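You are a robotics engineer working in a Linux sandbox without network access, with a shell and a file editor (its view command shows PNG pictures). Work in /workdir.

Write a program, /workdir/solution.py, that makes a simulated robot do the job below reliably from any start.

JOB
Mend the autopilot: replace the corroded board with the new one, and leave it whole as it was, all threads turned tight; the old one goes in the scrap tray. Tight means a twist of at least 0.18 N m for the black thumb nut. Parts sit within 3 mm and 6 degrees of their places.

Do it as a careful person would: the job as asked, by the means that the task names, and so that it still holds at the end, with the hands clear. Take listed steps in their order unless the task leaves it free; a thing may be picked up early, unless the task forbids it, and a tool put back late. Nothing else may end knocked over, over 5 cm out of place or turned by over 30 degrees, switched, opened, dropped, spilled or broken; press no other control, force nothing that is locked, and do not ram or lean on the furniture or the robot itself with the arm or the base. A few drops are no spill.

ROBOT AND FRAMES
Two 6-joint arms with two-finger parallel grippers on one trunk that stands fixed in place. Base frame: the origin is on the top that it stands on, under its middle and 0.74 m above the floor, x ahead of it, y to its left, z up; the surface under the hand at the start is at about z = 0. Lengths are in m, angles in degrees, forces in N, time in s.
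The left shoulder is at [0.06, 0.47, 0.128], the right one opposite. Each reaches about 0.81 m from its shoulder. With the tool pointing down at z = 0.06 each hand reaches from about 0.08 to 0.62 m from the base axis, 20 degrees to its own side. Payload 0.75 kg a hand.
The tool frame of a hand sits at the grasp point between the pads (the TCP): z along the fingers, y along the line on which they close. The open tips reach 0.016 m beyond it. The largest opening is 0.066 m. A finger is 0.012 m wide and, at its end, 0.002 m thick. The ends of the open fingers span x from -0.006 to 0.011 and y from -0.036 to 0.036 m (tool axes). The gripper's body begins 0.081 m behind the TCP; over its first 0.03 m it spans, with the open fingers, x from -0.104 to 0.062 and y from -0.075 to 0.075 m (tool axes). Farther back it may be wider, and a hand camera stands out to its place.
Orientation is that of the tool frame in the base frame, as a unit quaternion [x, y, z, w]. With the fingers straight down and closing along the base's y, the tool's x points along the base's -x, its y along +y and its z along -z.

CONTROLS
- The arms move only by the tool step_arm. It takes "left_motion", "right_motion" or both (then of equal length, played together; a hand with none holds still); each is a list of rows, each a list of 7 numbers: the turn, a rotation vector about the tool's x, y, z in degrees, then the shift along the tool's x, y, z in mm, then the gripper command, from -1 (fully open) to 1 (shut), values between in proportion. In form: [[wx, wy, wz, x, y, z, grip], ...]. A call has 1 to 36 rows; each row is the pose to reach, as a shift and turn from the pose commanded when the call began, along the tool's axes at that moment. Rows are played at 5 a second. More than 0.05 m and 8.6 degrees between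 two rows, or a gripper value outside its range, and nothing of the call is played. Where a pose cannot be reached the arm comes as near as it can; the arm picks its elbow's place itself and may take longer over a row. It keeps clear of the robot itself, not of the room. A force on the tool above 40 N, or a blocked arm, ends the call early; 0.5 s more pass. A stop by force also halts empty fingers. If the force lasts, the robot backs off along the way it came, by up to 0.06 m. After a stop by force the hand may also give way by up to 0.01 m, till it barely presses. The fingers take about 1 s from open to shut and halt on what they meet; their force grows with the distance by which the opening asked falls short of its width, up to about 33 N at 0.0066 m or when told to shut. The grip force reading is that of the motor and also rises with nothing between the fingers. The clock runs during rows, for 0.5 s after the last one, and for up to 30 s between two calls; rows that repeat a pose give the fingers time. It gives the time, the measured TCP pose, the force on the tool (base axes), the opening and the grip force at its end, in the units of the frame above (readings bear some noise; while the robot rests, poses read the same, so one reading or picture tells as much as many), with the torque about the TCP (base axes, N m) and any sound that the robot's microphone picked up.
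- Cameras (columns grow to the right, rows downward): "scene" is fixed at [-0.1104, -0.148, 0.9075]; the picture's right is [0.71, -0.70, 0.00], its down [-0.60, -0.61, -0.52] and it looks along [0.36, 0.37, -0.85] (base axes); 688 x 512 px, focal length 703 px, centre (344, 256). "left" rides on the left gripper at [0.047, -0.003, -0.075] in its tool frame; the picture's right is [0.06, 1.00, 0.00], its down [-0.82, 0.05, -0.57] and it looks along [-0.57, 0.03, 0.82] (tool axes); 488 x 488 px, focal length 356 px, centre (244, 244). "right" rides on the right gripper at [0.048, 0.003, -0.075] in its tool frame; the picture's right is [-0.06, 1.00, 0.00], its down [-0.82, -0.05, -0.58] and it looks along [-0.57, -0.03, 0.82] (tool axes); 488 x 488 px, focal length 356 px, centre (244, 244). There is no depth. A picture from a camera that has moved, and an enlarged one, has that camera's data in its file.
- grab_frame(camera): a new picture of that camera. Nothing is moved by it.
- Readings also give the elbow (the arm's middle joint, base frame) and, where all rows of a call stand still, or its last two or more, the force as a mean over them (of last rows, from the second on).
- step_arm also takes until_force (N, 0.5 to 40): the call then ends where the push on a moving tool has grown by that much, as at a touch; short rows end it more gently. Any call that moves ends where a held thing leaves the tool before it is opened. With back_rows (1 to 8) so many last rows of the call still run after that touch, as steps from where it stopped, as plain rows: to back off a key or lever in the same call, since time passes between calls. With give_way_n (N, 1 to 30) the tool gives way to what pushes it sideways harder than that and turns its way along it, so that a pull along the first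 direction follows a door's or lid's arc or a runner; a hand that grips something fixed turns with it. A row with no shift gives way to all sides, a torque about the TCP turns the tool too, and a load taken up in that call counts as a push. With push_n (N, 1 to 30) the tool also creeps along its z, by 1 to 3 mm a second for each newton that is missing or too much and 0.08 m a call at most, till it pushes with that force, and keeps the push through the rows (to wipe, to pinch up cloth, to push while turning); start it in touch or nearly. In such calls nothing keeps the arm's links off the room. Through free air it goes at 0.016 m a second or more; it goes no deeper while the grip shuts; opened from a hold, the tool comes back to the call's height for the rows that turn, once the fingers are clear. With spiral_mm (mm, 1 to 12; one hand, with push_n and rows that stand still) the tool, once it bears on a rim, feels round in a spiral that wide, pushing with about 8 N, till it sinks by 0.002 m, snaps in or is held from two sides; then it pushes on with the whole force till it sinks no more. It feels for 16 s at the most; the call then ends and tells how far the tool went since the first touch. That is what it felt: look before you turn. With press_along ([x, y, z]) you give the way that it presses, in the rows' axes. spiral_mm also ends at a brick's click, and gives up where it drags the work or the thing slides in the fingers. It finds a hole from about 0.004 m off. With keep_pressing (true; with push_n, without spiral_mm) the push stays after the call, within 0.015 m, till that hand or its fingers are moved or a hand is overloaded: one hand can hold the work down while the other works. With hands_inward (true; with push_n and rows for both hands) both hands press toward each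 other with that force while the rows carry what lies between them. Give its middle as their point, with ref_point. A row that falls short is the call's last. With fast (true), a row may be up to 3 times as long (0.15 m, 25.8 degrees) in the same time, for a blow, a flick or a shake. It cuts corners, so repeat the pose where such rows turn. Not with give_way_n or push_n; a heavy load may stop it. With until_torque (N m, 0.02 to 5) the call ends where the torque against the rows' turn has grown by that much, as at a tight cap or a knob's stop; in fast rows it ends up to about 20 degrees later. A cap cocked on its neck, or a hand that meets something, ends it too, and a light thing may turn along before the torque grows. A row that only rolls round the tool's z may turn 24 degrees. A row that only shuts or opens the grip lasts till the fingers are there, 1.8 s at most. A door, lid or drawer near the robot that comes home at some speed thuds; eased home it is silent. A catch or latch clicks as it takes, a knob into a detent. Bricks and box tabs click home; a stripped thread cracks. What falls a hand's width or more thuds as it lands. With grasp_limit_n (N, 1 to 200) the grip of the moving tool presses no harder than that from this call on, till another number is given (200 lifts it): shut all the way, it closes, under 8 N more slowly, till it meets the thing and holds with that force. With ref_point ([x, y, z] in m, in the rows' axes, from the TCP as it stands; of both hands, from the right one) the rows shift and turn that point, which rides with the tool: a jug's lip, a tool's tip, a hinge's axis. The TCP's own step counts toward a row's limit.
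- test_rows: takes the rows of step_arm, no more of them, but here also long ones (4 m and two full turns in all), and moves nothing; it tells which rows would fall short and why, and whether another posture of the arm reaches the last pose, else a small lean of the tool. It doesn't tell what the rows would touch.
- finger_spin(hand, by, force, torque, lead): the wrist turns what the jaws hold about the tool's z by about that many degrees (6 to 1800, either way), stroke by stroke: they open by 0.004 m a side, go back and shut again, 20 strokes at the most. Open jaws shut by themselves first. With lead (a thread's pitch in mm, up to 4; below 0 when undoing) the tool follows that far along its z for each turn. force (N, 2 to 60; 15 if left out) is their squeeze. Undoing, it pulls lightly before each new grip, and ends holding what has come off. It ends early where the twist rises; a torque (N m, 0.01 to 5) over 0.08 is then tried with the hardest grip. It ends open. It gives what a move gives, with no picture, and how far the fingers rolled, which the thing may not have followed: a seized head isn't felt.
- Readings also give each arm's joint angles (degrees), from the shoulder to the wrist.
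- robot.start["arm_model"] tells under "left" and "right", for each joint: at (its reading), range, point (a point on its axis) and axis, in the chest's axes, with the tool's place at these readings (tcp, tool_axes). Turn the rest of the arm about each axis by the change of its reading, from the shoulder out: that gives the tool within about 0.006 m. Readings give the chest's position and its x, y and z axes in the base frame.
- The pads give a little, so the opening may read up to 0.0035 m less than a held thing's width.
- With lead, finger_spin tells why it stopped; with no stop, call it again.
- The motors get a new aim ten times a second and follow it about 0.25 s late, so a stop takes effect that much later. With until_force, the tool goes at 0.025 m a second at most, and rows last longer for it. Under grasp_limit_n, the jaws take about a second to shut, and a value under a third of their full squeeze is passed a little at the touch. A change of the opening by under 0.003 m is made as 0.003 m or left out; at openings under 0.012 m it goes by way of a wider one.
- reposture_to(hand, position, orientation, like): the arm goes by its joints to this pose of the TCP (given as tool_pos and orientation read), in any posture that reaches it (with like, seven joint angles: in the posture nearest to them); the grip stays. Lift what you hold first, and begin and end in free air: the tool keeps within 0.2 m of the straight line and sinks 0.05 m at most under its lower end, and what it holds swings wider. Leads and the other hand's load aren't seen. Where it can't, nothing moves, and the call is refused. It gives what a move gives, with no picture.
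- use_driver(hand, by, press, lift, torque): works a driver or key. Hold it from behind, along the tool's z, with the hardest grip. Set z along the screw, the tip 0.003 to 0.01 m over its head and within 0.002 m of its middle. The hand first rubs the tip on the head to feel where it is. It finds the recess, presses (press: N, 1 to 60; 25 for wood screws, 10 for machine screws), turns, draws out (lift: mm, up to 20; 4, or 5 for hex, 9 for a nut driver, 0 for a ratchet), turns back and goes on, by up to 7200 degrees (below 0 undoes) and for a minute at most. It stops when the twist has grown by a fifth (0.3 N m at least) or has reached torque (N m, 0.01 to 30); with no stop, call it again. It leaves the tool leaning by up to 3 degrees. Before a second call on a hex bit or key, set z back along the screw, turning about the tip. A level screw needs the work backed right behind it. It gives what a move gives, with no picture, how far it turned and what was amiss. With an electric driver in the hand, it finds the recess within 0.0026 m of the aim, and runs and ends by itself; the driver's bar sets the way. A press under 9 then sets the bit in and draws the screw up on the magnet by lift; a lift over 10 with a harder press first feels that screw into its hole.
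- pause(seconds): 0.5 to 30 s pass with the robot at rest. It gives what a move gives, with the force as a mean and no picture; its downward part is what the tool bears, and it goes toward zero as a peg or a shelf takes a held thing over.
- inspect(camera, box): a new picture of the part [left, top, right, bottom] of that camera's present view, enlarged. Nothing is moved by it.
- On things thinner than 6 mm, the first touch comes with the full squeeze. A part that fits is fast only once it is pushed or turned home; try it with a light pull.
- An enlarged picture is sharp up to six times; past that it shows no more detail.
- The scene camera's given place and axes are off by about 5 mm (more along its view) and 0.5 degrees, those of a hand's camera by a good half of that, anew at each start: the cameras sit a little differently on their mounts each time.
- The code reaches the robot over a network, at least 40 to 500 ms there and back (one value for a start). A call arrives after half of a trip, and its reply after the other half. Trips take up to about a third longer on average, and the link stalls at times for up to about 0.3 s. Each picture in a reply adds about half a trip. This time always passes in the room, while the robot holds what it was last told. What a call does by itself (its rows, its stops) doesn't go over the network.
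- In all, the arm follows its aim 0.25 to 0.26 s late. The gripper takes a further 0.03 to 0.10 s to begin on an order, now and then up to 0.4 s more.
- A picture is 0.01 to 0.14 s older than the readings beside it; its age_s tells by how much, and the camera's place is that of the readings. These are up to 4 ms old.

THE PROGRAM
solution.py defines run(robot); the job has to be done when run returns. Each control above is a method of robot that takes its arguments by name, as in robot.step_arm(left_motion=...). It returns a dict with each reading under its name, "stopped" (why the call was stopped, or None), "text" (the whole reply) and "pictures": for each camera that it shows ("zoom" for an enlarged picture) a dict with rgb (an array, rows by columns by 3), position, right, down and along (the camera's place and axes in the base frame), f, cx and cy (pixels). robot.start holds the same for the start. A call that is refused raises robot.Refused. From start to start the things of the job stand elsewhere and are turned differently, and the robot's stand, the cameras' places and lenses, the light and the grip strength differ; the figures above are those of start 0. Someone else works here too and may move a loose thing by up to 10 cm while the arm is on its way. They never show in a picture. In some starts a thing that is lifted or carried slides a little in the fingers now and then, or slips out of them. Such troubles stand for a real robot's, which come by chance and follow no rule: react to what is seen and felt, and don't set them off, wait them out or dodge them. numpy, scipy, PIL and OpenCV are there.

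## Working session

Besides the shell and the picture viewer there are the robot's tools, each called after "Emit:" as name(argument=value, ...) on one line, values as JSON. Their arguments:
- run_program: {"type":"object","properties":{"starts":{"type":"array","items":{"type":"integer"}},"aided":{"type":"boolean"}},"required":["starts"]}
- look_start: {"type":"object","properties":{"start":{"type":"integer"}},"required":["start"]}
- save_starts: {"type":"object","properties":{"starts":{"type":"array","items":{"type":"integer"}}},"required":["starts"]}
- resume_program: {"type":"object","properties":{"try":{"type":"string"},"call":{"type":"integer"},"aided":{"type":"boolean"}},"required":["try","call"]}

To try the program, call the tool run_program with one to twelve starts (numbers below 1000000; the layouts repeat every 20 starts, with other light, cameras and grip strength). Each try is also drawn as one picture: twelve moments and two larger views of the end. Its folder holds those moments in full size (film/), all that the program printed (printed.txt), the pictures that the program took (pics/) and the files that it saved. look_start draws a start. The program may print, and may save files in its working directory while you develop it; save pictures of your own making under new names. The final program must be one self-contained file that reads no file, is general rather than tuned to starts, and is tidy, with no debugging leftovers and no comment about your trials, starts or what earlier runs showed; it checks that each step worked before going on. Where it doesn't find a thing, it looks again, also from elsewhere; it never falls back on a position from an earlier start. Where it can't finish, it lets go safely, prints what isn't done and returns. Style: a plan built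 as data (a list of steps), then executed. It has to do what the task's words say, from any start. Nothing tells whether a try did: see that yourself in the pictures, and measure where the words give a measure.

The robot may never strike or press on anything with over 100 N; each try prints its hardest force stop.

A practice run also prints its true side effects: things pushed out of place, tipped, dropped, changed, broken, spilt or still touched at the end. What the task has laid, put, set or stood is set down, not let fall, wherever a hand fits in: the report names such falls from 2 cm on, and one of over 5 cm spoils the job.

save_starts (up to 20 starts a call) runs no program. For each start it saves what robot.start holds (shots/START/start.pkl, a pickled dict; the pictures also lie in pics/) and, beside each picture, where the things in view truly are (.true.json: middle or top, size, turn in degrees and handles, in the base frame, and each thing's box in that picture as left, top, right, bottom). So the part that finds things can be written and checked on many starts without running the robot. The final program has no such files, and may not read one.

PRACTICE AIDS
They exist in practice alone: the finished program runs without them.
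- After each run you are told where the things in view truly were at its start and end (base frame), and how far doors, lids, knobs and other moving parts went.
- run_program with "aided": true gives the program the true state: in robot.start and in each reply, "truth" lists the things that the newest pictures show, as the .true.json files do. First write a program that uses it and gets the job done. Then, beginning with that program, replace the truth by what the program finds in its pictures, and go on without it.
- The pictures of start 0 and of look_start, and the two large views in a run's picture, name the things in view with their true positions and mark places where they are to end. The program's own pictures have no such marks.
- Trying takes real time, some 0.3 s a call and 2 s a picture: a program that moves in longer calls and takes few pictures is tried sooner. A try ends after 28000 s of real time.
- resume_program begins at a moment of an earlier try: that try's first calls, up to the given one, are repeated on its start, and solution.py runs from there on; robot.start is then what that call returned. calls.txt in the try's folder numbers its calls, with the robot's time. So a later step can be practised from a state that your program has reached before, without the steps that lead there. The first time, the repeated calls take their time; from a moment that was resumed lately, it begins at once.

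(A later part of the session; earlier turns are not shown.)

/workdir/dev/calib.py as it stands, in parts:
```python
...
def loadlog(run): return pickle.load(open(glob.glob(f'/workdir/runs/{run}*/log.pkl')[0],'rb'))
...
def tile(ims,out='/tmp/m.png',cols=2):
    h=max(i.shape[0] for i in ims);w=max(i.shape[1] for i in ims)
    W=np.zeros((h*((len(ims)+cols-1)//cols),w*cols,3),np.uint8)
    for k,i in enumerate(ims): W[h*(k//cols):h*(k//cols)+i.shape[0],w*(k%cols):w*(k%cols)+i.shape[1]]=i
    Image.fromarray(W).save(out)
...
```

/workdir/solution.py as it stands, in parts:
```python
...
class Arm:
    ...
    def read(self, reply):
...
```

```bash
cd /workdir; cat dev/e10.py dev/e11.py; cat runs/015_start3/printed.txt | cut -c1-220 | head -70; ls runs/015_start3
```

```text
def run(robot):
    R=Rec(robot);A=restore('013','coveron',R);T=shift(310,0,0);S=bareshape()
    def zoom(x,pt,half):
        v=x.look();u=v.project(np.array(pt,float));u=np.clip(u,half,487-half)
        R.inspect(camera=x.hand,box=[int(u[0]-half),int(u[1]-half),int(u[0]+half),int(u[1]+half)])
    def sight(x,S=S,T=T,scene=()):
        p=x.pose;f=x.sight([x.look()],S,T,scene);print('sight',round(f.support,2),round(f.count),gap(p,x.pose))
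    def st(x,name): print(' ',x.reply['time'],x.pose[:3,3],round(x.q[5]),x.force,x.reply[x.hand+'_torque'],round(x.opening,1),[t for t in tr(x.reply,name) if t[0][1]*s>0],extra(x.reply))
    def down(x,d,n=2): return [[0,0,0,*(x.pose[:3,:3].T@-UP*d*(i+1)/n)] for i in range(n)]
    try:
        for h,s in (('left',1),('right',-1)):
            a=A[h];sg=-s
            N=shift(199,119.5*s,0);G=N@shift(z=19)@turn(z=-90*s)@DOWN
            a.glide(shift(z=170)@G);a.fingers_to(44);a.glide(shift(z=25)@G);zoom(a,N[:3,3],70);a.glide(G,8);a.settle(G)
            a.fingers_to(0);st(a,'nut');hz=a.pose[2,3];a.glide(shift(z=150)@G);zoom(a,a.pose[:3,3],100)
            G=T@shift(0,76*s,104+hz)@turn(z=-90*s)@DOWN
            a.glide(shift(z=45)@G);a.glide(shift(z=22)@G,8);sight(a,scene=[(nutshape(),a.pose@DOWN@shift(z=-hz))]);st(a,'nut')
            a.nudge_rows(roll_rows(0,(-160*sg-a.q[5])*sg,0,a.grip));G=G@turn(z=yaw_of(inv(G)@a.pose));st(a,'nut');a.look()
            print(a.settle(shift(z=13)@G));st(a,'nut')
            checkpoint('nuthover'+h,(A,G))
            for i in range(6):
                a.nudge_rows(down(a,3));st(a,'nut')
                if a.force[2]>7: break
            a.look()
            op=1-2*38/66;W=320
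            for i in range(10):
                if i==0: rows=roll_rows(0,W,0,1)
                else:
                    a.nudge_rows([[0,0,0,0,0,0,1],[0,0,0,0,0,0,op]]+roll_rows(0,-W,0.8,op)+[[0,0,-W,0,0,.8,1]]);rows=roll_rows(0,W,0,1,23.5 if i<5 else 10)
                r=a.nudge_rows(rows,until_torque=0.25 if s>0 else 0.15);st(a,'nut')
                if r['stopped']: break
            checkpoint('nutstop'+h,(A,G))
            if s<0:
                r=a.call('finger_spin',hand=h,by=90,force=33,torque=0.25,lead=1);st(a,'nut')
            a.fingers_to(40);a.glide(shift(z=40)@a.pose);a.nudge_rows(roll_rows(0,(-30-a.q[5])*sg,0,a.grip));a.look();st(a,'nut')
            a.glide(shift(250,350*s,230)@turn(z=-90*s)@DOWN)
    finally: save()
def run(robot):
    R=Rec(robot);A,G=restore('014','nutstopleft',R);T=shift(310,0,0);S=bareshape();s=1;sg=-1;a=A['left']
    def st(x,name='nut'): print(' ',x.reply['time'],x.pose[:3,3],round(x.q[5],1),x.force,x.reply[x.hand+'_torque'],round(x.opening,1),[t for t in tr(x.reply,name) if t[0][1]*s>0],extra(x.reply))
    def regrip():
        a.fingers_to(38);a.nudge_rows(roll_rows(0,(-160*sg-a.q[5])*sg,0,a.grip))
        G=T@shift(0,76,124)@DOWN;G=G@turn(z=yaw_of(inv(G)@a.pose));a.glide(shift(z=5)@G);a.glide(G);a.fingers_to(0);st(a)
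    try:
        for i in range(4):
            regrip();checkpoint(f'k{i}',A)
            r=a.nudge_rows(roll_rows(0,320,0,1,23.5),until_torque=0.1);st(a)
            if r['stopped']: break
        regrip();checkpoint('touch',A)
        for i in range(24):
            r=a.nudge_rows(roll_rows(0,5,0,1));st(a)
            if abs(r['left_torque'][2])>0.6: break
        a.fingers_to(38);st(a)
    finally: save()
  860.0 [309.32  75.52 124.84] 159.9 [-1.8  1.7  4.3] [0.02, 0.01, 0.09] 26.7 [([0.31, 0.076, 0.114], 124.0, 0)] []
CHECKPOINT k0 call 383
  863.8 [309.53  75.46 124.06] -159.5 [-0.3  0.3  3.9] [0.15, -0.14, 0.09] 26.7 [([0.31, 0.076, 0.113], 164.0, 0)] []
  873.4 [309.43  75.79 123.69] 158.8 [-1.2  0.8  4. ] [-0.04, -0.07, -0.01] 26.7 [([0.31, 0.076, 0.113], 164.0, 0)] []
CHECKPOINT k1 call 389
  879.1 [309.53  75.46 122.86] -160.5 [ 0.7 -1.1  4.2] [0.25, -0.12, 0.11] 26.7 [([0.31, 0.076, 0.112], -155.0, 0)] []
  888.8 [309.53  75.11 126.45] 159.2 [ 3.1 -6.2 -0.3] [0.11, -0.07, 0.03] 26.1 [([0.31, 0.076, 0.112], -155.0, 0)] []
CHECKPOINT k2 call 395
  891.4 [309.53  75.94 125.94] 8.6 [1.2 0.2 1. ] [-0.18, 0.05, -0.35] 26.1 [([0.31, 0.076, 0.112], 52.0, 0)] ['stopped in row 9 (left hand): the torque grew by the amount asked; the commanded pose is now the measured one
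  899.6 [309.42  75.12 119.84] 159.9 [-0.9 -1.8 10.6] [0.24, -0.16, 0.09] 26.1 [([0.31, 0.076, 0.112], 52.0, 0)] []
CHECKPOINT touch call 401
  900.6 [309.41  75.44 119.92] 155.6 [ 0.2 -0.7 11. ] [0.22, -0.25, 0.43] 26.1 [([0.31, 0.076, 0.112], 50.0, 0)] []
  901.7 [309.42  75.64 119.93] 150.6 [-0.5 -0.4 10.9] [0.09, -0.18, 0.45] 26.1 [([0.31, 0.076, 0.112], 45.0, 0)] []
  902.8 [309.42  75.84 119.94] 146.1 [-0.4 -0.7 10.5] [0.08, -0.19, 0.43] 26.1 [([0.31, 0.076, 0.112], 42.0, 0)] []
  903.9 [309.52  76.04 119.95] 141.1 [-4.4  3.2  8.9] [-0.01, -0.29, 0.49] 26.1 [([0.31, 0.076, 0.112], 37.0, 0)] []
  905.0 [309.62  76.06 119.93] 135.8 [-2.8  3.7  6.7] [-0.07, -0.38, 0.5] 26.1 [([0.31, 0.076, 0.112], 32.0, 0)] []
  906.0 [309.63  76.07 119.92] 130.9 [-5.1  4.5  5.8] [-0.1, -0.26, 0.55] 26.1 [([0.31, 0.076, 0.112], 28.0, 0)] []
  907.1 [309.73  76.07 119.93] 126.1 [-1.3  0.6  7.2] [0.03, -0.17, 0.54] 26.1 [([0.31, 0.076, 0.112], 23.0, 0)] []
  908.3 [309.74  76.07 119.93] 121.2 [-1.7 -0.2  7.7] [0.06, -0.1, 0.56] 26.1 [([0.31, 0.076, 0.112], 18.0, 0)] []
  909.4 [309.85  76.09 119.91] 116.2 [-1.1  0.4  9.4] [0.06, -0.07, 0.67] 26.1 [([0.31, 0.076, 0.112], 14.0, 0)] []
  911.5 [310.55  76.08 120.13] 115.6 [ 1.7 -1.5  1.1] [0.01, 0.05, -0.06] 38.0 [([0.31, 0.076, 0.112], 13.0, 0)] []
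calls.txt
ck_k0.pkl
ck_k1.pkl
ck_k2.pkl
ck_touch.pkl
film
film.png
log.pkl
printed.txt
solution.py
```

```bash
cd /workdir; cat runs/014_start3/printed.txt | cut -c1-260 | head -80; echo; cat runs/013_start3/printed.txt | cut -c1-200 | head -80
```

```text
  774.0 [199.28 120.2   19.11] -19 [0.1 0.3 5.3] [0.03, 0.03, -0.04] 26.4 [([0.199, 0.12, 0.008], 154.0, 0)] []
sight 0.63 225 [-0.52  0.6   0.13  0.07  0.11  0.04]
  784.3 [310.12  75.99 148.13] -30 [ 0.3 -1.6  1.6] [0.04, 0.04, 0.03] 26.1 [([0.311, 0.072, 0.139], 154.0, 1)] []
  788.1 [310.64  76.05 145.4 ] 159 [-0.1  0.6  0.8] [0.05, -0.01, -0.1] 26.1 [([0.311, 0.08, 0.136], -16.0, 1)] []
[-0.43 -0.45  2.2  -0.22 -0.16 -0.44]
  798.6 [310.43  76.45 133.91] 160 [ 1.  -2.9  2. ] [0.06, -0.01, 0.01] 26.1 [([0.31, 0.08, 0.124], -16.0, 1)] []
CHECKPOINT nuthoverleft call 363
  799.9 [310.33  76.85 131.62] 160 [ 1.  -2.2  2.8] [0.09, 0.0, 0.03] 26.1 [([0.31, 0.081, 0.122], -16.0, 1)] []
  801.2 [311.02  76.15 130.71] 160 [ 0.8 -3.   6.1] [0.1, 0.02, 0.0] 26.1 [([0.311, 0.08, 0.121], -16.0, 1)] []
  802.4 [311.02  76.04 130.63] 160 [ 1.2 -2.2 10.3] [0.14, 0.07, -0.01] 26.1 [([0.311, 0.08, 0.121], -16.0, 0)] []
  806.9 [312.12  73.35 127.45] -160 [ 2.9 -5.1  2.8] [0.18, -0.01, 0.07] 26.1 [([0.31, 0.076, 0.118], 25.0, 0)] []
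  815.9 [308.63  76.18 123.45] -159 [-2.7  0.7  2. ] [0.07, -0.12, 0.09] 26.1 [([0.31, 0.076, 0.117], 65.0, 0)] []
  824.6 [308.03  76.48 121.55] -159 [-1.4 -0.2  0.9] [0.11, -0.24, 0.1] 26.7 [([0.31, 0.076, 0.116], 106.0, 0)] []
  834.2 [309.03  75.67 119.85] -160 [-1.7  0.6  1.3] [0.07, -0.21, 0.09] 26.4 [([0.31, 0.076, 0.115], 152.0, 0)] []
  844.2 [308.33  76.27 120.06] -159 [-0.6 -1.6  3.6] [0.07, -0.1, 0.17] 26.4 [([0.31, 0.076, 0.114], -170.0, 0)] []
  852.6 [310.68  76.43 119.85] 93 [ 0.1 -0.1  0.9] [0.07, 0.0, -0.13] 26.7 [([0.31, 0.076, 0.114], 123.0, 0)] ['stopped in row 8 (left hand): the torque grew by the amount asked; the commanded pose is now the measured one']
CHECKPOINT nutstopleft call 378
  858.0 [311.93  76.3  168.94] -29 [-0.7  1.4 -3.1] [-0.09, 0.02, 0.03] 39.7 [([0.31, 0.076, 0.114], 123.0, 0)] []
  881.4 [ 198.01 -119.88   17.65] -25 [1.9 0.8 4.2] [-0.09, 0.0, 0.03] 26.1 [([0.198, -0.119, 0.008], -139.0, 0)] []
sight 0.68 238 [-0.22  0.89 -0.   -0.01  0.   -0.08]
  891.6 [310.82 -73.85 143.54] -36 [0.1 1.6 2.9] [-0.13, 0.01, -0.07] 26.1 [([0.311, -0.074, 0.134], -139.0, 1)] []
  894.6 [312.39 -74.53 141.55] -159 [ 0.  -0.5  0.7] [-0.02, -0.06, -0.03] 26.1 [([0.312, -0.075, 0.132], -16.0, 1)] []
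[-0.41  0.39  0.57  0.03 -0.18  0.02]
  903.5 [310.41 -76.39 134.07] -159 [-1.8 -1.3  0.7] [0.08, -0.06, -0.04] 26.1 [([0.31, -0.077, 0.125], -16.0, 1)] []
CHECKPOINT nuthoverright call 404
  904.8 [310.91 -75.59 132.89] -159 [ 0.7 -0.1  2.6] [-0.1, -0.02, -0.04] 26.1 [([0.311, -0.076, 0.123], -16.0, 1)] []
  906.1 [310.73 -75.97 129.88] -159 [-0.5  1.9  2.3] [-0.07, -0.01, -0.01] 26.1 [([0.31, -0.076, 0.12], -16.0, 1)] []
  907.4 [310.33 -75.66 127.56] -159 [1.6 2.3 7.7] [-0.15, -0.01, 0.01] 26.1 [([0.31, -0.076, 0.118], -15.0, 0)] []
  913.4 [310.22 -75.3  126.7 ] 160 [-0.5  1.4  3.6] [-0.03, -0.18, 0.08] 26.1 [([0.31, -0.076, 0.117], 27.0, 0)] []
  923.0 [310.22 -76.09 122.63] 160 [0.6 1.9 2.7] [0.0, -0.3, 0.09] 26.7 [([0.31, -0.076, 0.116], 68.0, 0)] []
  933.1 [310.13 -76.49 120.81] 160 [0.2 2.5 2.6] [0.04, -0.19, 0.1] 26.7 [([0.31, -0.076, 0.115], 109.0, 0)] []
  943.4 [310.37 -76.34 119.61] 112 [0.7 1.1 1.2] [-0.06, 0.02, -0.13] 26.1 [([0.31, -0.076, 0.115], -162.0, 0)] ['stopped in row 13 (right hand): the torque grew by the amount asked; the commanded pose is now the measured one']
CHECKPOINT nutstopright call 415
  988.3 [310.09 -76.34 122.13] 141 [-2.9 -3.7 -1. ] [-0.08, 0.02, 0.1] 61.2 [([0.31, -0.076, 0.114], 109.0, 0)] ['fingers rolled: 90.0', 'strokes: 4']
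  994.1 [311.74 -72.02 170.44] -29 [2.9 4.9 0.2] [-0.11, 0.0, -0.08] 40.3 [([0.31, -0.076, 0.114], 109.0, 0)] []

sight 0.77 236 [ 1.14 -1.08 -0.7   0.25 -0.09 -0.09]
sight 0.77 260 [ 0.07 -0.28 -0.17 -0.11  0.01  0.  ]
  584.6 [ 174.43 -213.66   71.34] [-0.1  0.8  2.2] [-0.05, 0.09, 0.07] 11.0 [([0.175, -0.213, 0.038], -115.0, 1)] []
  589.0 [ 173.29 -213.71  137.66] [-0.1 -0.6 -3.6] [0.07, -0.08, -0.04] 11.0 [([0.173, -0.213, 0.104], -114.0, 1)] []
  589.0 [ 173.29 -213.71  137.66] [-0.1 -0.6 -3.6] [0.07, -0.08, -0.04] 11.0 [([0.175, -0.213, 0.008], -115.0, 0)] []
sight 0.63 502 [-0.1   0.07  0.01 -0.08 -0.17 -0.01]
  599.2 [308.55  -2.64 132.11] [-4.9 -9.7 -3.1] [0.08, -0.08, -0.06] 11.0 [([0.308, -0.002, 0.099], -90.0, 1)] []
sight 0.61 343 [ 0.02 -0.03 -0.38  0.   -0.11 -0.03]
[ 1.2   0.72  1.28  0.4   0.05 -0.14]
  614.3 [307.96  -2.81 100.99] [-1.1 -3.2  0.5] [-0.1, 0.0, 0.04] 11.0 [([0.307, -0.003, 0.068], -90.0, 1)] []
CHECKPOINT hover call 261
  616.7 [308.78  -2.01  99.71] [ 0.5 -0.1  1.5] [-0.1, 0.02, 0.05] 11.0 [([0.308, -0.002, 0.067], -90.0, 1)] []
  618.0 [308.58  -2.01  97.29] [-0.1  1.3  2.8] [-0.08, 0.0, 0.08] 11.0 [([0.308, -0.002, 0.064], -90.0, 1)] []
  619.2 [308.99  -2.01  95.08] [0.6 2.1 2.9] [-0.11, 0.04, 0.06] 11.0 [([0.309, -0.002, 0.062], -90.0, 1)] []
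  620.5 [310.11  -1.42  92.48] [2.3 4.2 3.4] [0.04, -0.03, 0.1] 11.0 [([0.31, -0.001, 0.059], -90.0, 1)] []
  621.9 [310.32  -1.12  89.96] [1.5 2.1 3.1] [-0.04, -0.04, 0.11] 11.0 [([0.31, -0.001, 0.057], -90.0, 1)] []
  623.1 [310.22  -1.42  87.34] [2.3 5.9 8. ] [-0.03, 0.07, 0.08] 11.0 [([0.31, -0.001, 0.054], -90.0, 1)] []
  624.4 [310.23  -1.52  87.25] [2.2 6.2 9.9] [-0.11, 0.16, 0.05] 11.0 [([0.31, -0.001, 0.054], -90.0, 1)] []
  625.7 [310.54  -0.92  87.18] [ 1.6  5.2 12.1] [-0.13, 0.2, 0.08] 11.0 [([0.31, 0.0, 0.054], -90.0, 1)] []
  626.9 [310.54  -0.91  87.1 ] [ 1.9  4.6 14.8] [-0.19, 0.21, 0.08] 11.0 [([0.31, 0.0, 0.054], -90.0, 1)] []
  628.2 [310.54  -0.71  87.21] [ 0.7  2.4 16.1] [-0.18, 0.2, 0.09] 11.0 [([0.31, 0.0, 0.054], -90.0, 1)] []
  629.5 [310.65  -0.51  87.14] [ 0.2  3.2 18.1] [-0.2, 0.22, 0.08] 11.0 [([0.31, 0.0, 0.054], -90.0, 0)] []
  630.8 [310.45   0.09  87.27] [-0.5  1.8 19.7] [-0.24, 0.3, 0.1] 11.0 [([0.311, 0.0, 0.054], -90.0, 0)] []
  632.1 [310.45   0.3   86.79] [-1.6  0.8 19.6] [-0.08, 0.06, 0.04] 11.0 [([0.31, 0.001, 0.054], -90.0, 1)] ['heard: snap']
  633.4 [310.36  -0.1   85.88] [-2.9 -0.8 25. ] [-0.22, 0.27, 0.05] 11.0 [([0.31, 0.0, 0.053], -90.0, 1)] []
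  635.8 [310.23  -0.51  85.8 ] [-2.4 -4.9  7.4] [0.21, -0.15, 0.1] 11.0 [([0.31, 0.0, 0.053], -90.0, 0)] []
sight 0.71 564 [-0.2  -0.18  0.14 -0.07  0.04  0.11]
CHECKPOINT plugged call 282
sight 0.83 188 [ 1.33 -0.82  0.94 -0.13 -0.23 -0.06]
sight 0.75 244 [ 0.93  0.15  0.01 -0.02 -0.08 -0.04]
  668.5 [422.76 169.84  16.97] [-0.5  1.6  4.4] [-0.09, -0.01, -0.07] 14.8 [([0.422, 0.169, 0.006], -90.0, 0)] []
sight 0.77 323 [-0.12  0.07  0.4  -0.01  0.29 -0.06]
[-0.62  0.11  0.37  0.03 -0.14  0.22]
  686.4 [310.77   0.53 135.5 ] [ 1.1 -1.1  1.6] [0.06, 0.02, -0.05] 14.8 [([0.311, -0.001, 0.124], -90.0, 0)] []
  688.2 [310.88  -0.47 132.3 ] [ 1.5 -1.3  2.2] [0.11, 0.02, -0.09] 14.8 [([0.311, -0.002, 0.121], -90.0, 1)] []
  689.5 [310.2    0.86 125.68] [ 1.4 -2.5  2.4] [0.15, -0.03, -0.02] 14.8 [([0.31, -0.001, 0.114], -90.0, 0)] []
  690.8 [310.01   0.57 121.17] [ 1.7 -2.   2.8] [0.13, 0.0, -0.03] 14.8 [([0.31, -0.001, 0.109], -90.0, 0)] []
  692.1 [309.72   0.58 115.76] [ 2.3 -1.4  2.2] [0.12, 0.05, -0.03] 14.8 [([0.31, -0.001, 0.104], -90.0, 0)] []
  693.4 [309.93   0.39 111.74] [ 2.3 -2.1  2.3] [0.08, 0.06, -0.03] 14.8 [([0.31, -0.001, 0.1], -90.0, 0)] []
  694.7 [309.73   0.39 108.63] [0.2 1.4 3.9] [0.17, 0.08, 0.0] 14.8 [([0.31, -0.001, 0.097], -90.0, 0)] []
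  696.0 [309.84   0.3  104.52] [0.7 1.4 7.8] [-0.14, 0.07, -0.01] 14.8 [([0.31, -0.001, 0.093], -90.0, 0)] []
  697.3 [309.85   0.29 104.12] [ 2.3 -1.6 13.1] [0.49, 0.17, 0.0] 14.8 [([0.31, -0.001, 0.093], -90.0, 0)] []
  702.4 [308.76   1.19 164.65] [-5.6  9.9 -4. ] [-0.06, -0.07, -0.04] 40.0 [([0.31, -0.001, 0.093], -90.0, 0)] []
CHECKPOINT baron call 313
sight 0.77 195 [ 0.05 -1.38  0.36 -0.06 -0.15 -0.5 ]
sight 0.7 248 [ 0.36 -0.55  0.59 -0.21 -0.14 -0.05]
  719.4 [345.68 291.66 110.54] [ 0.1 -0.5  5.9] [0.26, -0.18, -0.05] 13.6 [([0.345, 0.293, 0.054], -90.0, 0)] []
  723.2 [343.24 293.59 239.06] [-0.3 -1.1 -6.6] [-0.08, -0.09, -0.04] 13.6 [([0.344, 0.294, 0.183], -91.0, 0)] []
  729.7 [311.99  -0.34 238.84] [-4.3  8.3 -7.1] [-0.08, -0.03, -0.08] 13.6 [([0.313, 0.0, 0.182], -90.0, 1)] []
  733.9 [311.36  -2.25 169.94] [1.2 0.1 0.7] [0.12, 0.06, 0.03] 13.6 [([0.313, -0.002, 0.113], -90.0, 1)] []
[ 0.55 -0.27 -0.01  0.05 -0.33  0.3 ]
  736.0 [309.14  -0.18 152.65] [ 1.3 -0.4  0. ] [0.1, 0.03, 0.01] 13.6 [([0.31, 0.001, 0.096], -90.0, 0)] []
CHECKPOINT coverhover call 327
  737.2 [309.37  -0.75 147.28] [-0.1 -0.2  0.5] [0.09, 0.03, 0.02] 13.6 [([0.31, 0.0, 0.091], -90.0, 0)] []
  738.5 [308.72  -0.43 142.62] [ 0.7 -1.2  1.5] [0.1, 0.07, 0.05] 13.6 [([0.309, 0.001, 0.086], -90.0, 0)] []
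  739.8 [309.14  -1.1  138.04] [ 1.2 -0.9  0.1] [0.05, 0.07, 0.03] 13.6 [([0.31, 0.0, 0.082], -90.0, 0)] []
  741.1 [308.89  -0.78 132.48] [0.6 0.1 0.1] [0.14, 0.07, 0.03] 13.6 [([0.31, 0.0, 0.076], -90.0, 0)] []
  742.4 [308.64  -0.46 128.04] [ 1.5 -1.3 -0.4] [0.1, 0.07, 0.02] 13.6 [([0.309, 0.001, 0.072], -90.0, 0)] []
  743.7 [309.04  -1.76 126.54] [ 2.3 -1.7  6.9] [0.42, 0.16, 0.03] 13.6 [([0.309, -0.001, 0.07], -90.0, 0)] []
  745.0 [309.08  -1.75 126.58] [ 1.6  0.5 11.5] [0.5, 0.15, -0.03] 13.6 [([0.309, -0.001, 0.07], -90.0, 0)] []
  746.3 [309.    -1.77 126.53] [ 0.1  4.7 14.5] [0.53, 0.16, -0.01] 13.6 [([0.309, -0.001, 0.07], -90.0, 0)] []
  751.2 [308.3   -0.67 191.5 ] [-1.1  0.7 -3.6] [-0.07, -0.04, -0.08] 39.7 [([0.311, -0.001, 0.07], -90.0, 0)] []
CHECKPOINT coveron call 339
```

```bash
cd /workdir; cat runs/010_start3/printed.txt | cut -c1-260 | head -60; cat runs/012_start3/printed.txt | cut -c1-220 | head -50; cat dev/calib.py
```

```text
/workdir/runs/010_start3 True
0.9845887500149104 [ 46.69  -1.43 -73.44] [[-175.0, 175.0], [-104.0, 70.0], [2.0, 178.0], [-175.0, 175.0], [-105.0, 126.0], [-175.0, 175.0]]
0.9574794369856068 [ 46.85   4.11 -74.05] [[-175.0, 175.0], [-104.0, 70.0], [2.0, 178.0], [-175.0, 175.0], [-105.0, 126.0], [-175.0, 175.0]]
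0.7054304082654567 339.7352846206439 [ 0.92 -1.97 -2.06  0.73 -0.71 -2.81]
0.6903228674804941 413.22726847382376 [ 0.86  0.23 -0.31 -0.12 -0.16  0.01]
sg -1.0 [ 57.18  21.83  74.74   0.85  83.62 -30.45]
down [ 0.89  1.27 -0.76  0.01  0.05  0.08]
settle [ 0.37 -1.34  0.53 -0.39 -0.06  0.08]
0 open 26.4 z 123.1 123.1 [0.0, -0.02, -0.08] [0.3 1.3 6.8] [-0.67 -0.4 ] [([0.31, 0.076, 0.113], -130.0, 0), ([0.31, -0.076, 0.112], -90.0, 0)] [] 41.5
1 open 27.0 z 123.2 123.2 [0.11, -0.14, -0.08] [0.6 0.7 3.4] [-0.02  0.11] [([0.31, 0.076, 0.114], -171.0, 0), ([0.31, -0.076, 0.112], -90.0, 0)] [] 49.4
2 open 26.1 z 123.4 123.4 [0.05, 0.03, -0.1] [0.5 1.1 2.1] [-0.14 -0.05] [([0.31, 0.076, 0.115], 147.0, 0), ([0.31, -0.076, 0.112], -90.0, 0)] [] 57.3
3 open 26.700000000000003 z 123.7 123.7 [0.01, -0.08, -0.09] [-0.9  2.9  4.8] [-1.17 -1.05] [([0.31, 0.076, 0.116], 107.0, 0), ([0.31, -0.076, 0.112], -90.0, 0)] [] 65.6
4 open 26.700000000000003 z 124.1 124.1 [0.02, 0.07, -0.09] [0.2 0.4 4. ] [-0.65 -0.55] [([0.31, 0.076, 0.116], 65.0, 0), ([0.31, -0.076, 0.112], -90.0, 0)] [] 73.5
5 open 26.1 z 124.6 124.6 [-0.03, -0.1, -0.1] [-0.3  1.  -9.7] [-0.13 -0.21] [([0.31, 0.076, 0.117], 25.0, 0), ([0.31, -0.076, 0.112], -90.0, 0)] [] 81.4
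6 open 26.700000000000003 z 123.0 125.7 [-0.05, -0.01, -0.07] [ 0.1  1.  -2.1] [-1.93 -0.58] [([0.31, 0.076, 0.118], -15.0, 0), ([0.31, -0.076, 0.112], -90.0, 0)] [] 90.6
[ 57.24  22.05  72.5    1.04  86.41 -29.55]
[([0.309, 0.077, 0.153], 154.0, 1), ([0.31, -0.076, 0.112], -90.0, 0)] 26.700000000000003
stopped in row 11 (left hand): the force on the tool changed by as much as was asked; the commanded pose now lies on the row's line, as far along as the tool got [198.73 119.2   16.08] [-0.5  0.4  0.4] ["stopped in row 11 (left hand): the force on the tool cha
[([0.199, 0.12, 0.008], 154.0, 0), ([0.31, -0.076, 0.112], -90.0, 0)]
0.6881117231148696 336.2113879139253 [-5.42  6.79  0.03  2.35  0.08 -2.61]
0.6650719561744116 389.8651807094401 [-0.06  0.26 -0.22 -0.1  -0.09 -0.01]
sg 1.0 [ 57.11  22.64  73.87  -1.29  84.93 -35.4 ]
down [-0.48  1.05  0.73  0.23  0.07  0.  ]
settle [-0.09  0.25 -2.06 -0.39  0.3  -0.15]
0 open 26.1 z 123.8 123.8 [0.21, 0.18, -0.12] [-3.6 -2.4  4. ] [-0.45 -0.4 ] [([0.199, 0.12, 0.008], 154.0, 0), ([0.31, -0.076, 0.113], -131.0, 0)] [] 169.2
1 open 26.700000000000003 z 122.4 122.4 [0.18, -0.05, -0.11] [-2.  -2.   2.4] [-0.72 -1.08] [([0.199, 0.12, 0.008], 154.0, 0), ([0.31, -0.076, 0.114], -171.0, 0)] [] 177.0
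2 open 26.700000000000003 z 123.0 123.0 [0.17, 0.06, -0.1] [-2.  -2.2  2.3] [-0.6  -0.58] [([0.199, 0.12, 0.008], 154.0, 0), ([0.31, -0.076, 0.115], 148.0, 0)] [] 185.1
3 open 26.4 z 123.8 123.8 [0.11, 0.18, -0.1] [1.4 1.9 6.5] [-0.94 -1.12] [([0.199, 0.12, 0.008], 154.0, 0), ([0.31, -0.076, 0.116], 107.0, 0)] [] 193.2
4 open 27.0 z 124.2 124.2 [0.16, 0.08, -0.11] [-0.1  1.5  6.9] [-0.99 -1.32] [([0.199, 0.12, 0.008], 154.0, 0), ([0.31, -0.076, 0.116], 66.0, 0)] [] 201.3
5 open 26.4 z 124.7 124.8 [0.22, 0.03, -0.12] [-3.3 -2.1 -8.9] [-0.45 -0.83] [([0.199, 0.12, 0.008], 154.0, 0), ([0.31, -0.076, 0.117], 25.0, 0)] [] 209.2
6 open 26.4 z 125.3 128.8 [0.12, -0.01, -0.07] [-4.3 -4.3 -2.6] [-2.28 -0.71] [([0.199, 0.12, 0.008], 154.0, 0), ([0.31, -0.076, 0.118], -16.0, 0)] [] 218.5
[ 56.99  22.95  70.78  -1.23  88.73 -36.66]
[([0.199, 0.12, 0.008], 154.0, 0), ([0.31, -0.078, 0.154], -140.0, 1)] 26.4
stopped in row 11 (right hand): the force on the tool changed by as much as was asked; the commanded pose now lies on the row's line, as far along as the tool got [ 199.18 -119.45   16.12] [ 0.4 -1.3 -0.7] ["stopped in row 11 (right hand): the force on the too
[([0.199, 0.12, 0.008], 154.0, 0), ([0.199, -0.119, 0.008], -140.0, 0)]
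CHECKPOINT nuts call 69
0.669196473230324 192.39398605371818 [-0.02 -0.49  0.69 -0.08 -0.14 -0.05]
0.6629929600788399 249.41795158165957 [-0.87  0.16 -0.29  0.14 -0.54  0.02]
0.6326303697398298 254.57046078330748 [ 0.   -0.14  0.14 -0.01 -0.28  0.08]
settle [-0.43 -0.03  0.55 -0.06  0.    0.22]
274.8 left [311.3   1.9 125.7] [-21.6 -18.2 -85.3] F [0.1, -0.2, 3.1] [0.03, -0.01, -0.08] op 0.0447 0.1 None
277.4 left [311.3   2.4 125.8] [-21.9 -17.9 -85. ] F [-0.8, 2.5, 5.1] [-0.08, 0.0, -0.11] op 0.0136 28.8 None
279.7 left [309.9   2.7 129. ] [-21.4 -17.4 -85. ] F [0.5, -2.0, -6.5] [-0.17, -0.08, -0.05] op 0.0136 28.7 None
[ 0.71 -0.73  7.05 -0.68 -0.43 -0.24] [([0.309, 0.0, 0.073], -90.0, 1)]
282.2 left [309.5   2.3 154.3] [-21.6 -17.9 -85.4] F [1.4, -0.2, -6.7] [-0.12, -0.06, 0.0] op 0.0136 29.1 None
[ 1.33 -0.12  1.91 -0.22 -0.21  0.09] [([0.31, -0.001, 0.099], -90.0, 0)]
284.7 left [309.4   2.4 186.1] [-21.6 -17.9 -85.5] F [1.2, 0.0, -6.5] [-0.03, -0.05, -0.04] op 0.0136 29.3 None
[ 1.65  0.11  0.13 -0.23 -0.25  0.21] [([0.31, -0.001, 0.13], -90.0, 0)]
287.2 left [311.6   2.7 216.5] [-21.3 -18.6 -85.4] F [0.6, -0.3, -6.4] [-0.08, -0.01, -0.06] op 0.0136 29.1 None
[-0.6   0.1  -0.53 -0.04  0.3  -0.08] [([0.312, -0.001, 0.161], -90.0, 1)]
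289.7 left [309.9   2.5 244.1] [-21.7 -18.5 -85.9] F [-5.5, 7.7, -6.8] [-0.07, -0.07, -0.05] op 0.0136 28.5 None
[0.82 0.51 1.58 0.17 0.03 0.36] [([0.31, -0.002, 0.188], -90.0, 0)]
CHECKPOINT lifted call 89
[{'name': 'retaining bar', 'centre': [0.31, 0.0, 0.093], 'size': [0.17, 0.016, 0.012], 'yaw': -90.0, 'tilt': 0, 'foot_top_z': [0.087, 0.099]}, {'name': 'autopilot cover', 'centre': [0.312, 0.251, 0.193], 'size': [0.188, 0.094, 0.108], 'yaw': -90.0, 'tilt': 1, 
[{'name': 'retaining bar', 'centre': [0.31, 0.0, 0.093], 'size': [0.17, 0.016, 0.012], 'yaw': -90.0, 'tilt': 0, 'foot_top_z': [0.087, 0.099]}, {'name': 'autopilot cover', 'centre': [0.311, 0.251, 0.193], 'size': [0.188, 0.094, 0.108], 'yaw': -90.0, 'tilt': 1, 
[{'name': 'retaining bar', 'centre': [0.31, 0.0, 0.093], 'size': [0.17, 0.016, 0.012], 'yaw': -90.0, 'tilt': 0, 'foot_top_z': [0.087, 0.099]}, {'name': 'autopilot cover', 'centre': [0.311, 0.251, 0.193], 'size': [0.188, 0.094, 0.108], 'yaw': -90.0, 'tilt': 1, 
sight 0.71 558 [ 0.25  0.58 -0.87 -0.04 -0.36 -0.24]
sight 0.71 482 [-0.07  0.36 -0.55 -0.07 -0.11  0.28]
[ 0.04 -0.29 -1.74  0.13  0.22  0.02]
sight 0.71 371 [ 0.62  0.36 -0.28  0.16  0.01 -0.2 ]
480.6 left [308.5   1.5  88.3] [-0.5 -8.5  2.9] F [-1.1, 3.4, 0.6] [-0.08, -0.03, 0.0] op 0.011 29.1 None
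483.4 left [308.9   1.5  93.4] [-0.2 -8.4  3.1] F [-0.9, 2.0, -3.7] [-0.03, -0.03, -0.04] op 0.011 29.2 None
[([0.31, 0.0, 0.058], -90.0, 0)] ['heard: pop']
484.7 left [309.1   1.2  96.9] [-0.3 -8.4  3.1] F [-0.1, -0.1, -3.3] [-0.01, -0.05, -0.03] op 0.011 29.5 None
[([0.31, -0.001, 0.062], -90.0, 0)] []
486.0 left [308.9   1.2 101.6] [-0.5 -8.5  3.1] F [-0.8, 0.8, -3.5] [-0.08, -0.03, -0.02] op 0.011 29.1 None
[([0.31, -0.001, 0.067], -90.0, 0)] []
487.3 left [308.6   1.7 104.5] [-0.3 -8.4  3.2] F [0.2, -0.4, -3.2] [-0.06, -0.08, 0.01] op 0.011 29.1 None
[([0.31, 0.0, 0.069], -90.0, 0)] []
488.6 left [308.8   1.3 109. ] [-0.5 -8.5  3.3] F [0.1, -1.3, -3.6] [-0.06, -0.03, 0.03] op 0.011 28.7 None
[([0.31, -0.001, 0.074], -90.0, 0)] []
489.9 left [308.7   1.3 112.8] [-0.3 -8.4  3.4] F [-0.2, -0.4, -3.3] [-0.05, -0.05, 0.03] op 0.011 29.3 None
[([0.31, -0.001, 0.078], -89.0, 0)] []
491.2 left [308.7   1.3 116.5] [-0.3 -8.4  3.4] F [-0.5, 0.7, -3.9] [-0.09, -0.05, 0.07] op 0.011 28.6 None
[([0.31, -0.001, 0.081], -89.0, 0)] []
None [([0.31, -0.001, 0.088], -90.0, 0)]
[([0.202, 0.0, 0.091], -90.0, 1)]
[([0.202, 0.0, 0.091], -90.0, 1)]
stopped in row 18 (left hand): the force on the tool changed by as much as was asked; the commanded pose now lies on the row's line, as far along as the tool got [152.76 262.76  70.41] [ 1.   0.  -0.2] [([0.155, 0.267, 0
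[([0.155, 0.269, 0.037], -89.0, 0)]
[([0.155, 0.269, 0.037], -89.0, 0)]
sight 0.71 700 [-0.61 -0.72 -0.19  0.37 -0.22 -0.27]
sight 0.7 524 [ 0.22 -0.63 -0.35  0.04  0.06  0.2 ]
CHECKPOINT oldgone call 234
import sys,os,pickle,json,glob
_src=''.join(open(f).read() for f in sorted(glob.glob('/workdir/src_old/[a-e]_*.py')))
exec(_src)
from PIL import Image
np.set_printoptions(precision=2,suppress=True,linewidth=200)
def loadlog(run): return pickle.load(open(glob.glob(f'/workdir/runs/{run}*/log.pkl')[0],'rb'))
def loadpic(f):
    d=json.load(open(f[:-4]+'.json'));d['rgb']=np.array(Image.open(f).convert('RGB'));return d
def toolpose(r,h): return pose(np.array(r[h+'_tool_pos'])*1000,Rotation.from_quat(r[h+'_orientation']).as_matrix())
def draw(v,scene,S=2,gain=1.0):
    im=cv2.resize(np.clip(v.rgb*float(gain),0,255).astype(np.uint8),None,fx=S,fy=S,interpolation=cv2.INTER_CUBIC)
    for i,(s,T) in enumerate(scene):
        p,n,w=v.contour(s,T,[x for j,x in enumerate(scene) if j!=i],spacing=4)
        for u,ww in zip(v.project(apply(T,p)),w):
            cv2.circle(im,tuple(np.round(((u+.5)*S-.5)*16).astype(int)),12,(255,255,0) if ww>=1 else (255,0,255),-1,cv2.LINE_AA,4)
    return im
def tile(ims,out='/tmp/m.png',cols=2):
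    h=max(i.shape[0] for i in ims);w=max(i.shape[1] for i in ims)
    W=np.zeros((h*((len(ims)+cols-1)//cols),w*cols,3),np.uint8)
    for k,i in enumerate(ims): W[h*(k//cols):h*(k//cols)+i.shape[0],w*(k%cols):w*(k%cols)+i.shape[1]]=i
    Image.fromarray(W).save(out)
def ortho(v,T,ax,level,ur,vr,S=5,gain=1.5,grid=10):
    """plane ax=level in frame T; remaining axes as (u right, v up)"""
    o=[i for i in range(3) if i!=ax]
    U,V=np.meshgrid(np.arange(ur[0],ur[1],1/S),np.arange(vr[1],vr[0],-1/S))
    P=np.zeros(U.shape+(3,));P[...,ax]=level;P[...,o[0]]=U;P[...,o[1]]=V
    g=v.project(apply(T,P)).astype(np.float32)
    im=np.clip(cv2.remap(v.rgb,g[...,0],g[...,1],cv2.INTER_CUBIC)*float(gain),0,255).astype(np.uint8)
    ov=im.copy()
    for a in range(int(np.ceil(ur[0]/grid))*grid,int(ur[1]),grid):
        x=int(round((a-ur[0])*S));cv2.line(ov,(x,0),(x,im.shape[0]),(255,255,0),1)
    for a in range(int(np.ceil(vr[0]/grid))*grid,int(vr[1]),grid):
        y=int(round((vr[1]-a)*S));cv2.line(ov,(0,y),(im.shape[1],y),(255,255,0),1)
    im=cv2.addWeighted(im,.75,ov,.25,0)
    for a in range(int(np.ceil(ur[0]/grid))*grid,int(ur[1]),grid): cv2.putText(im,str(a),(int((a-ur[0])*S)-8,10),0,.35,(255,255,0))
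    for a in range(int(np.ceil(vr[0]/grid))*grid,int(vr[1]),grid): cv2.putText(im,str(a),(0,int((vr[1]-a)*S)+3),0,.35,(255,255,0))
    return im
def pnp(v,P,U):
    from scipy.optimize import least_squares
    T0=v.pose.copy()
    def f(d):
        v.pose=nudge(T0,d);return np.r_[(v.project(np.array(P,float))-U).ravel(),d*0.02]
    r=least_squares(f,np.zeros(6));f(r.x);return r.x,np.abs(r.fun).max()
def match(v,pix,nrm,reach,thr=0.04):
    off,st=v.steps(pix,nrm,reach)
    sc=np.minimum(st,0.3)*np.exp(-.5*(off/(reach*.6))**2)
    k=sc.argmax(1);i=np.arange(len(k))
    return off[i,k],st[i,k]*(st[i,k]>thr)
def bundle(groups,build,P,free,reaches=(6,4,3,2,2),prior=(0.02,0.02),verbose=True,damp=.3):
    """groups: list of lists of views sharing a camera. build(P,gi)->[(shape,T)]"""
    for reach in reaches:
        rowsA=[];rowsb=[];ng=len(groups);stats=[]
        for gi,g in enumerate(groups):
            for v in g:
                sc=build(P,v);pert=[build({**P,k:P[k]+0.01},v) for k in free]
                res=[]
                for i,(s,T) in enumerate(sc):
                    oth=[x for j,x in enumerate(sc) if j!=i]
                    e,t,w=v.edge_points(s,T,oth,3)
                    if len(e)==0: continue
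                    pts=lambda s,T:apply(T,s.edges[e,0]+(s.edges[e,1]-s.edges[e,0])*t[:,None])
                    X=pts(s,T);n=v.normals(T,*v.contour(s,T,oth,3)[:2]);u=v.project(X)
                    o,st=match(v,u,n,reach*max(1,(v.f/356)**.5))
                    W=np.sqrt(w*np.minimum(st,.2)/.2/(1+(o/(reach*.25))**2))
                    A=np.zeros((len(e),len(free)+6*ng))
                    for k,ps in enumerate(pert): A[:,k]=((v.project(pts(*ps[i]))-u)*n).sum(1)/.01
                    T0=v.pose
                    for k in range(6):
                        d=np.zeros(6);d[k]=.01;v.pose=nudge(T0,d);A[:,len(free)+6*gi+k]=((v.project(X)-u)*n).sum(1)/.01
                    v.pose=T0
                    rowsA.append(A*W[:,None]);rowsb.append(o*W);res+=list(np.abs(o[st>0]))
                stats.append(np.median(res) if res else -1)
        A=np.vstack(rowsA);b=np.concatenate(rowsb)
        H=A.T@A+np.diag(np.r_[np.full(len(free),damp),np.tile(np.repeat(prior,3),ng)])
        anchor=np.r_[np.zeros(len(free)),np.concatenate([np.repeat(prior,3)*gap(g[0].pose,g[0].given) if hasattr(g[0],'given') else np.zeros(6) for g in groups])]
        x=np.linalg.solve(H,A.T@b+anchor)
        for k,d in zip(free,x):P[k]+=d
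        for gi,g in enumerate(groups):
            for v in g:v.pose=nudge(v.pose,x[len(free)+6*gi:][:6])
    if verbose:
        sd=np.sqrt(np.diag(inv(H)))*.5
        print('med',np.array(stats));print(' '.join(f'{k}={P[k]:.2f}({s:.2f})' for k,s in zip(free,sd)))
    return P
def mount_from(start,h):
    v=View(start['pictures'][h]);v.pose=inv(toolpose(start,h))@v.pose
    f=locate([v],fingers(start[h+'_opening']*1000),np.eye(4),doubt(3,.3,v.pose[:3,3]))
    return inv(f.pose)@v.pose
def groups_of(run):
    L=loadlog(run);G=[];M={h:mount_from(L[0][2],h) for h in HANDS};last=None;prev={}
    for i,(n,k,r) in enumerate(L):
        if 'left_tool_pos' in r: last=r;prev={}
        if n in('grab_frame','inspect'):
            h=k['camera'];v=View(list(r['pictures'].values())[0]);v.h=h;v.call=i;v.truth=r.get('truth');v.read=v.pose.copy();v.r={a:b for a,b in last.items() if a not in('pictures','text')}
            if h!='scene':
                v.tool=toolpose(last,h);v.op=last[h+'_opening']*1000;v.mount=M[h];v.pose=v.tool@M[h]
                v.blockers=[(fingers(v.op,.8),inv(M[h]))]
            if h in prev: prev[h].append(v)
            else: prev[h]=[v];G.append(prev[h])
    return G
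def camfit(g,shape,T,sig=(6,4),scene=()):
    f=locate(g,shape,T,doubt(*sig,g[0].pose[:3,3]-T[:3,3]),scene)
    for v in g:v.pose=T@inv(f.pose)@v.pose
    return f
def groups_of(run,first=None):
    L=loadlog(run);G=[];S0=(loadlog(first) if first else L)[0][2];M={h:mount_from(S0,h) for h in HANDS};last=L[0][2];prev={}
    for i,(n,k,r) in enumerate(L):
        if 'left_tool_pos' in r: last=r;prev={}
        if n in('grab_frame','inspect'):
            h=k['camera'];v=View(list(r['pictures'].values())[0]);v.h=h;v.call=i;v.truth=r.get('truth');v.read=v.pose.copy();v.r={a:b for a,b in last.items() if a not in('pictures','text')}
            if h!='scene':
                v.tool=toolpose(last,h);v.op=last[h+'_opening']*1000;v.mount=M[h];v.pose=v.tool@M[h]
                v.blockers=[(fingers(v.op,.8),inv(M[h]))]
            if h in prev: prev[h].append(v)
            else: prev[h]=[v];G.append(prev[h])
    return G
```

```bash
cd /workdir; ls runs/013_start3/; cat > /tmp/v.py <<'E'
exec(open('/workdir/dev/calib.py').read())
ims=[]
for run,idx in (('010',None),('011',None),('012',None),('013',None)):
    L=loadlog(run)
    p=[(i,list(r['pictures'].values())[0]['rgb']) for i,(n,k,r) in enumerate(L) if n=='grab_frame' and k['camera']!='scene']
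    print(run,[i for i,_ in p])
    for i,im in p[::max(1,len(p)//4)][:4]: ims.append(cv2.resize(np.array(im),(400,400)))
tile(ims,cols=4)
E
python3 /tmp/v.py
```

```text
calls.txt
ck_baron.pkl
ck_coverhover.pkl
ck_coveron.pkl
ck_hover.pkl
ck_plugged.pkl
film
film.png
log.pkl
pics
printed.txt
solution.py
010 [3, 5, 26, 29, 33, 37, 39, 60, 63, 67, 71, 73, 75, 77, 79, 85, 89, 91, 93, 95]
011 [2, 6, 8, 10, 13, 16, 20, 25, 29, 32, 35, 38, 42, 45, 50, 53, 56, 60, 64, 66, 69, 72, 76, 79, 82, 85]
012 [2, 5, 12, 14, 24, 27, 29, 32, 36, 40, 42, 45, 46, 49, 50, 54, 59]
013 [1, 3, 11, 14, 18, 20, 26, 42, 47, 52, 54, 60, 62, 67, 79, 81, 83, 87, 89, 105]
```

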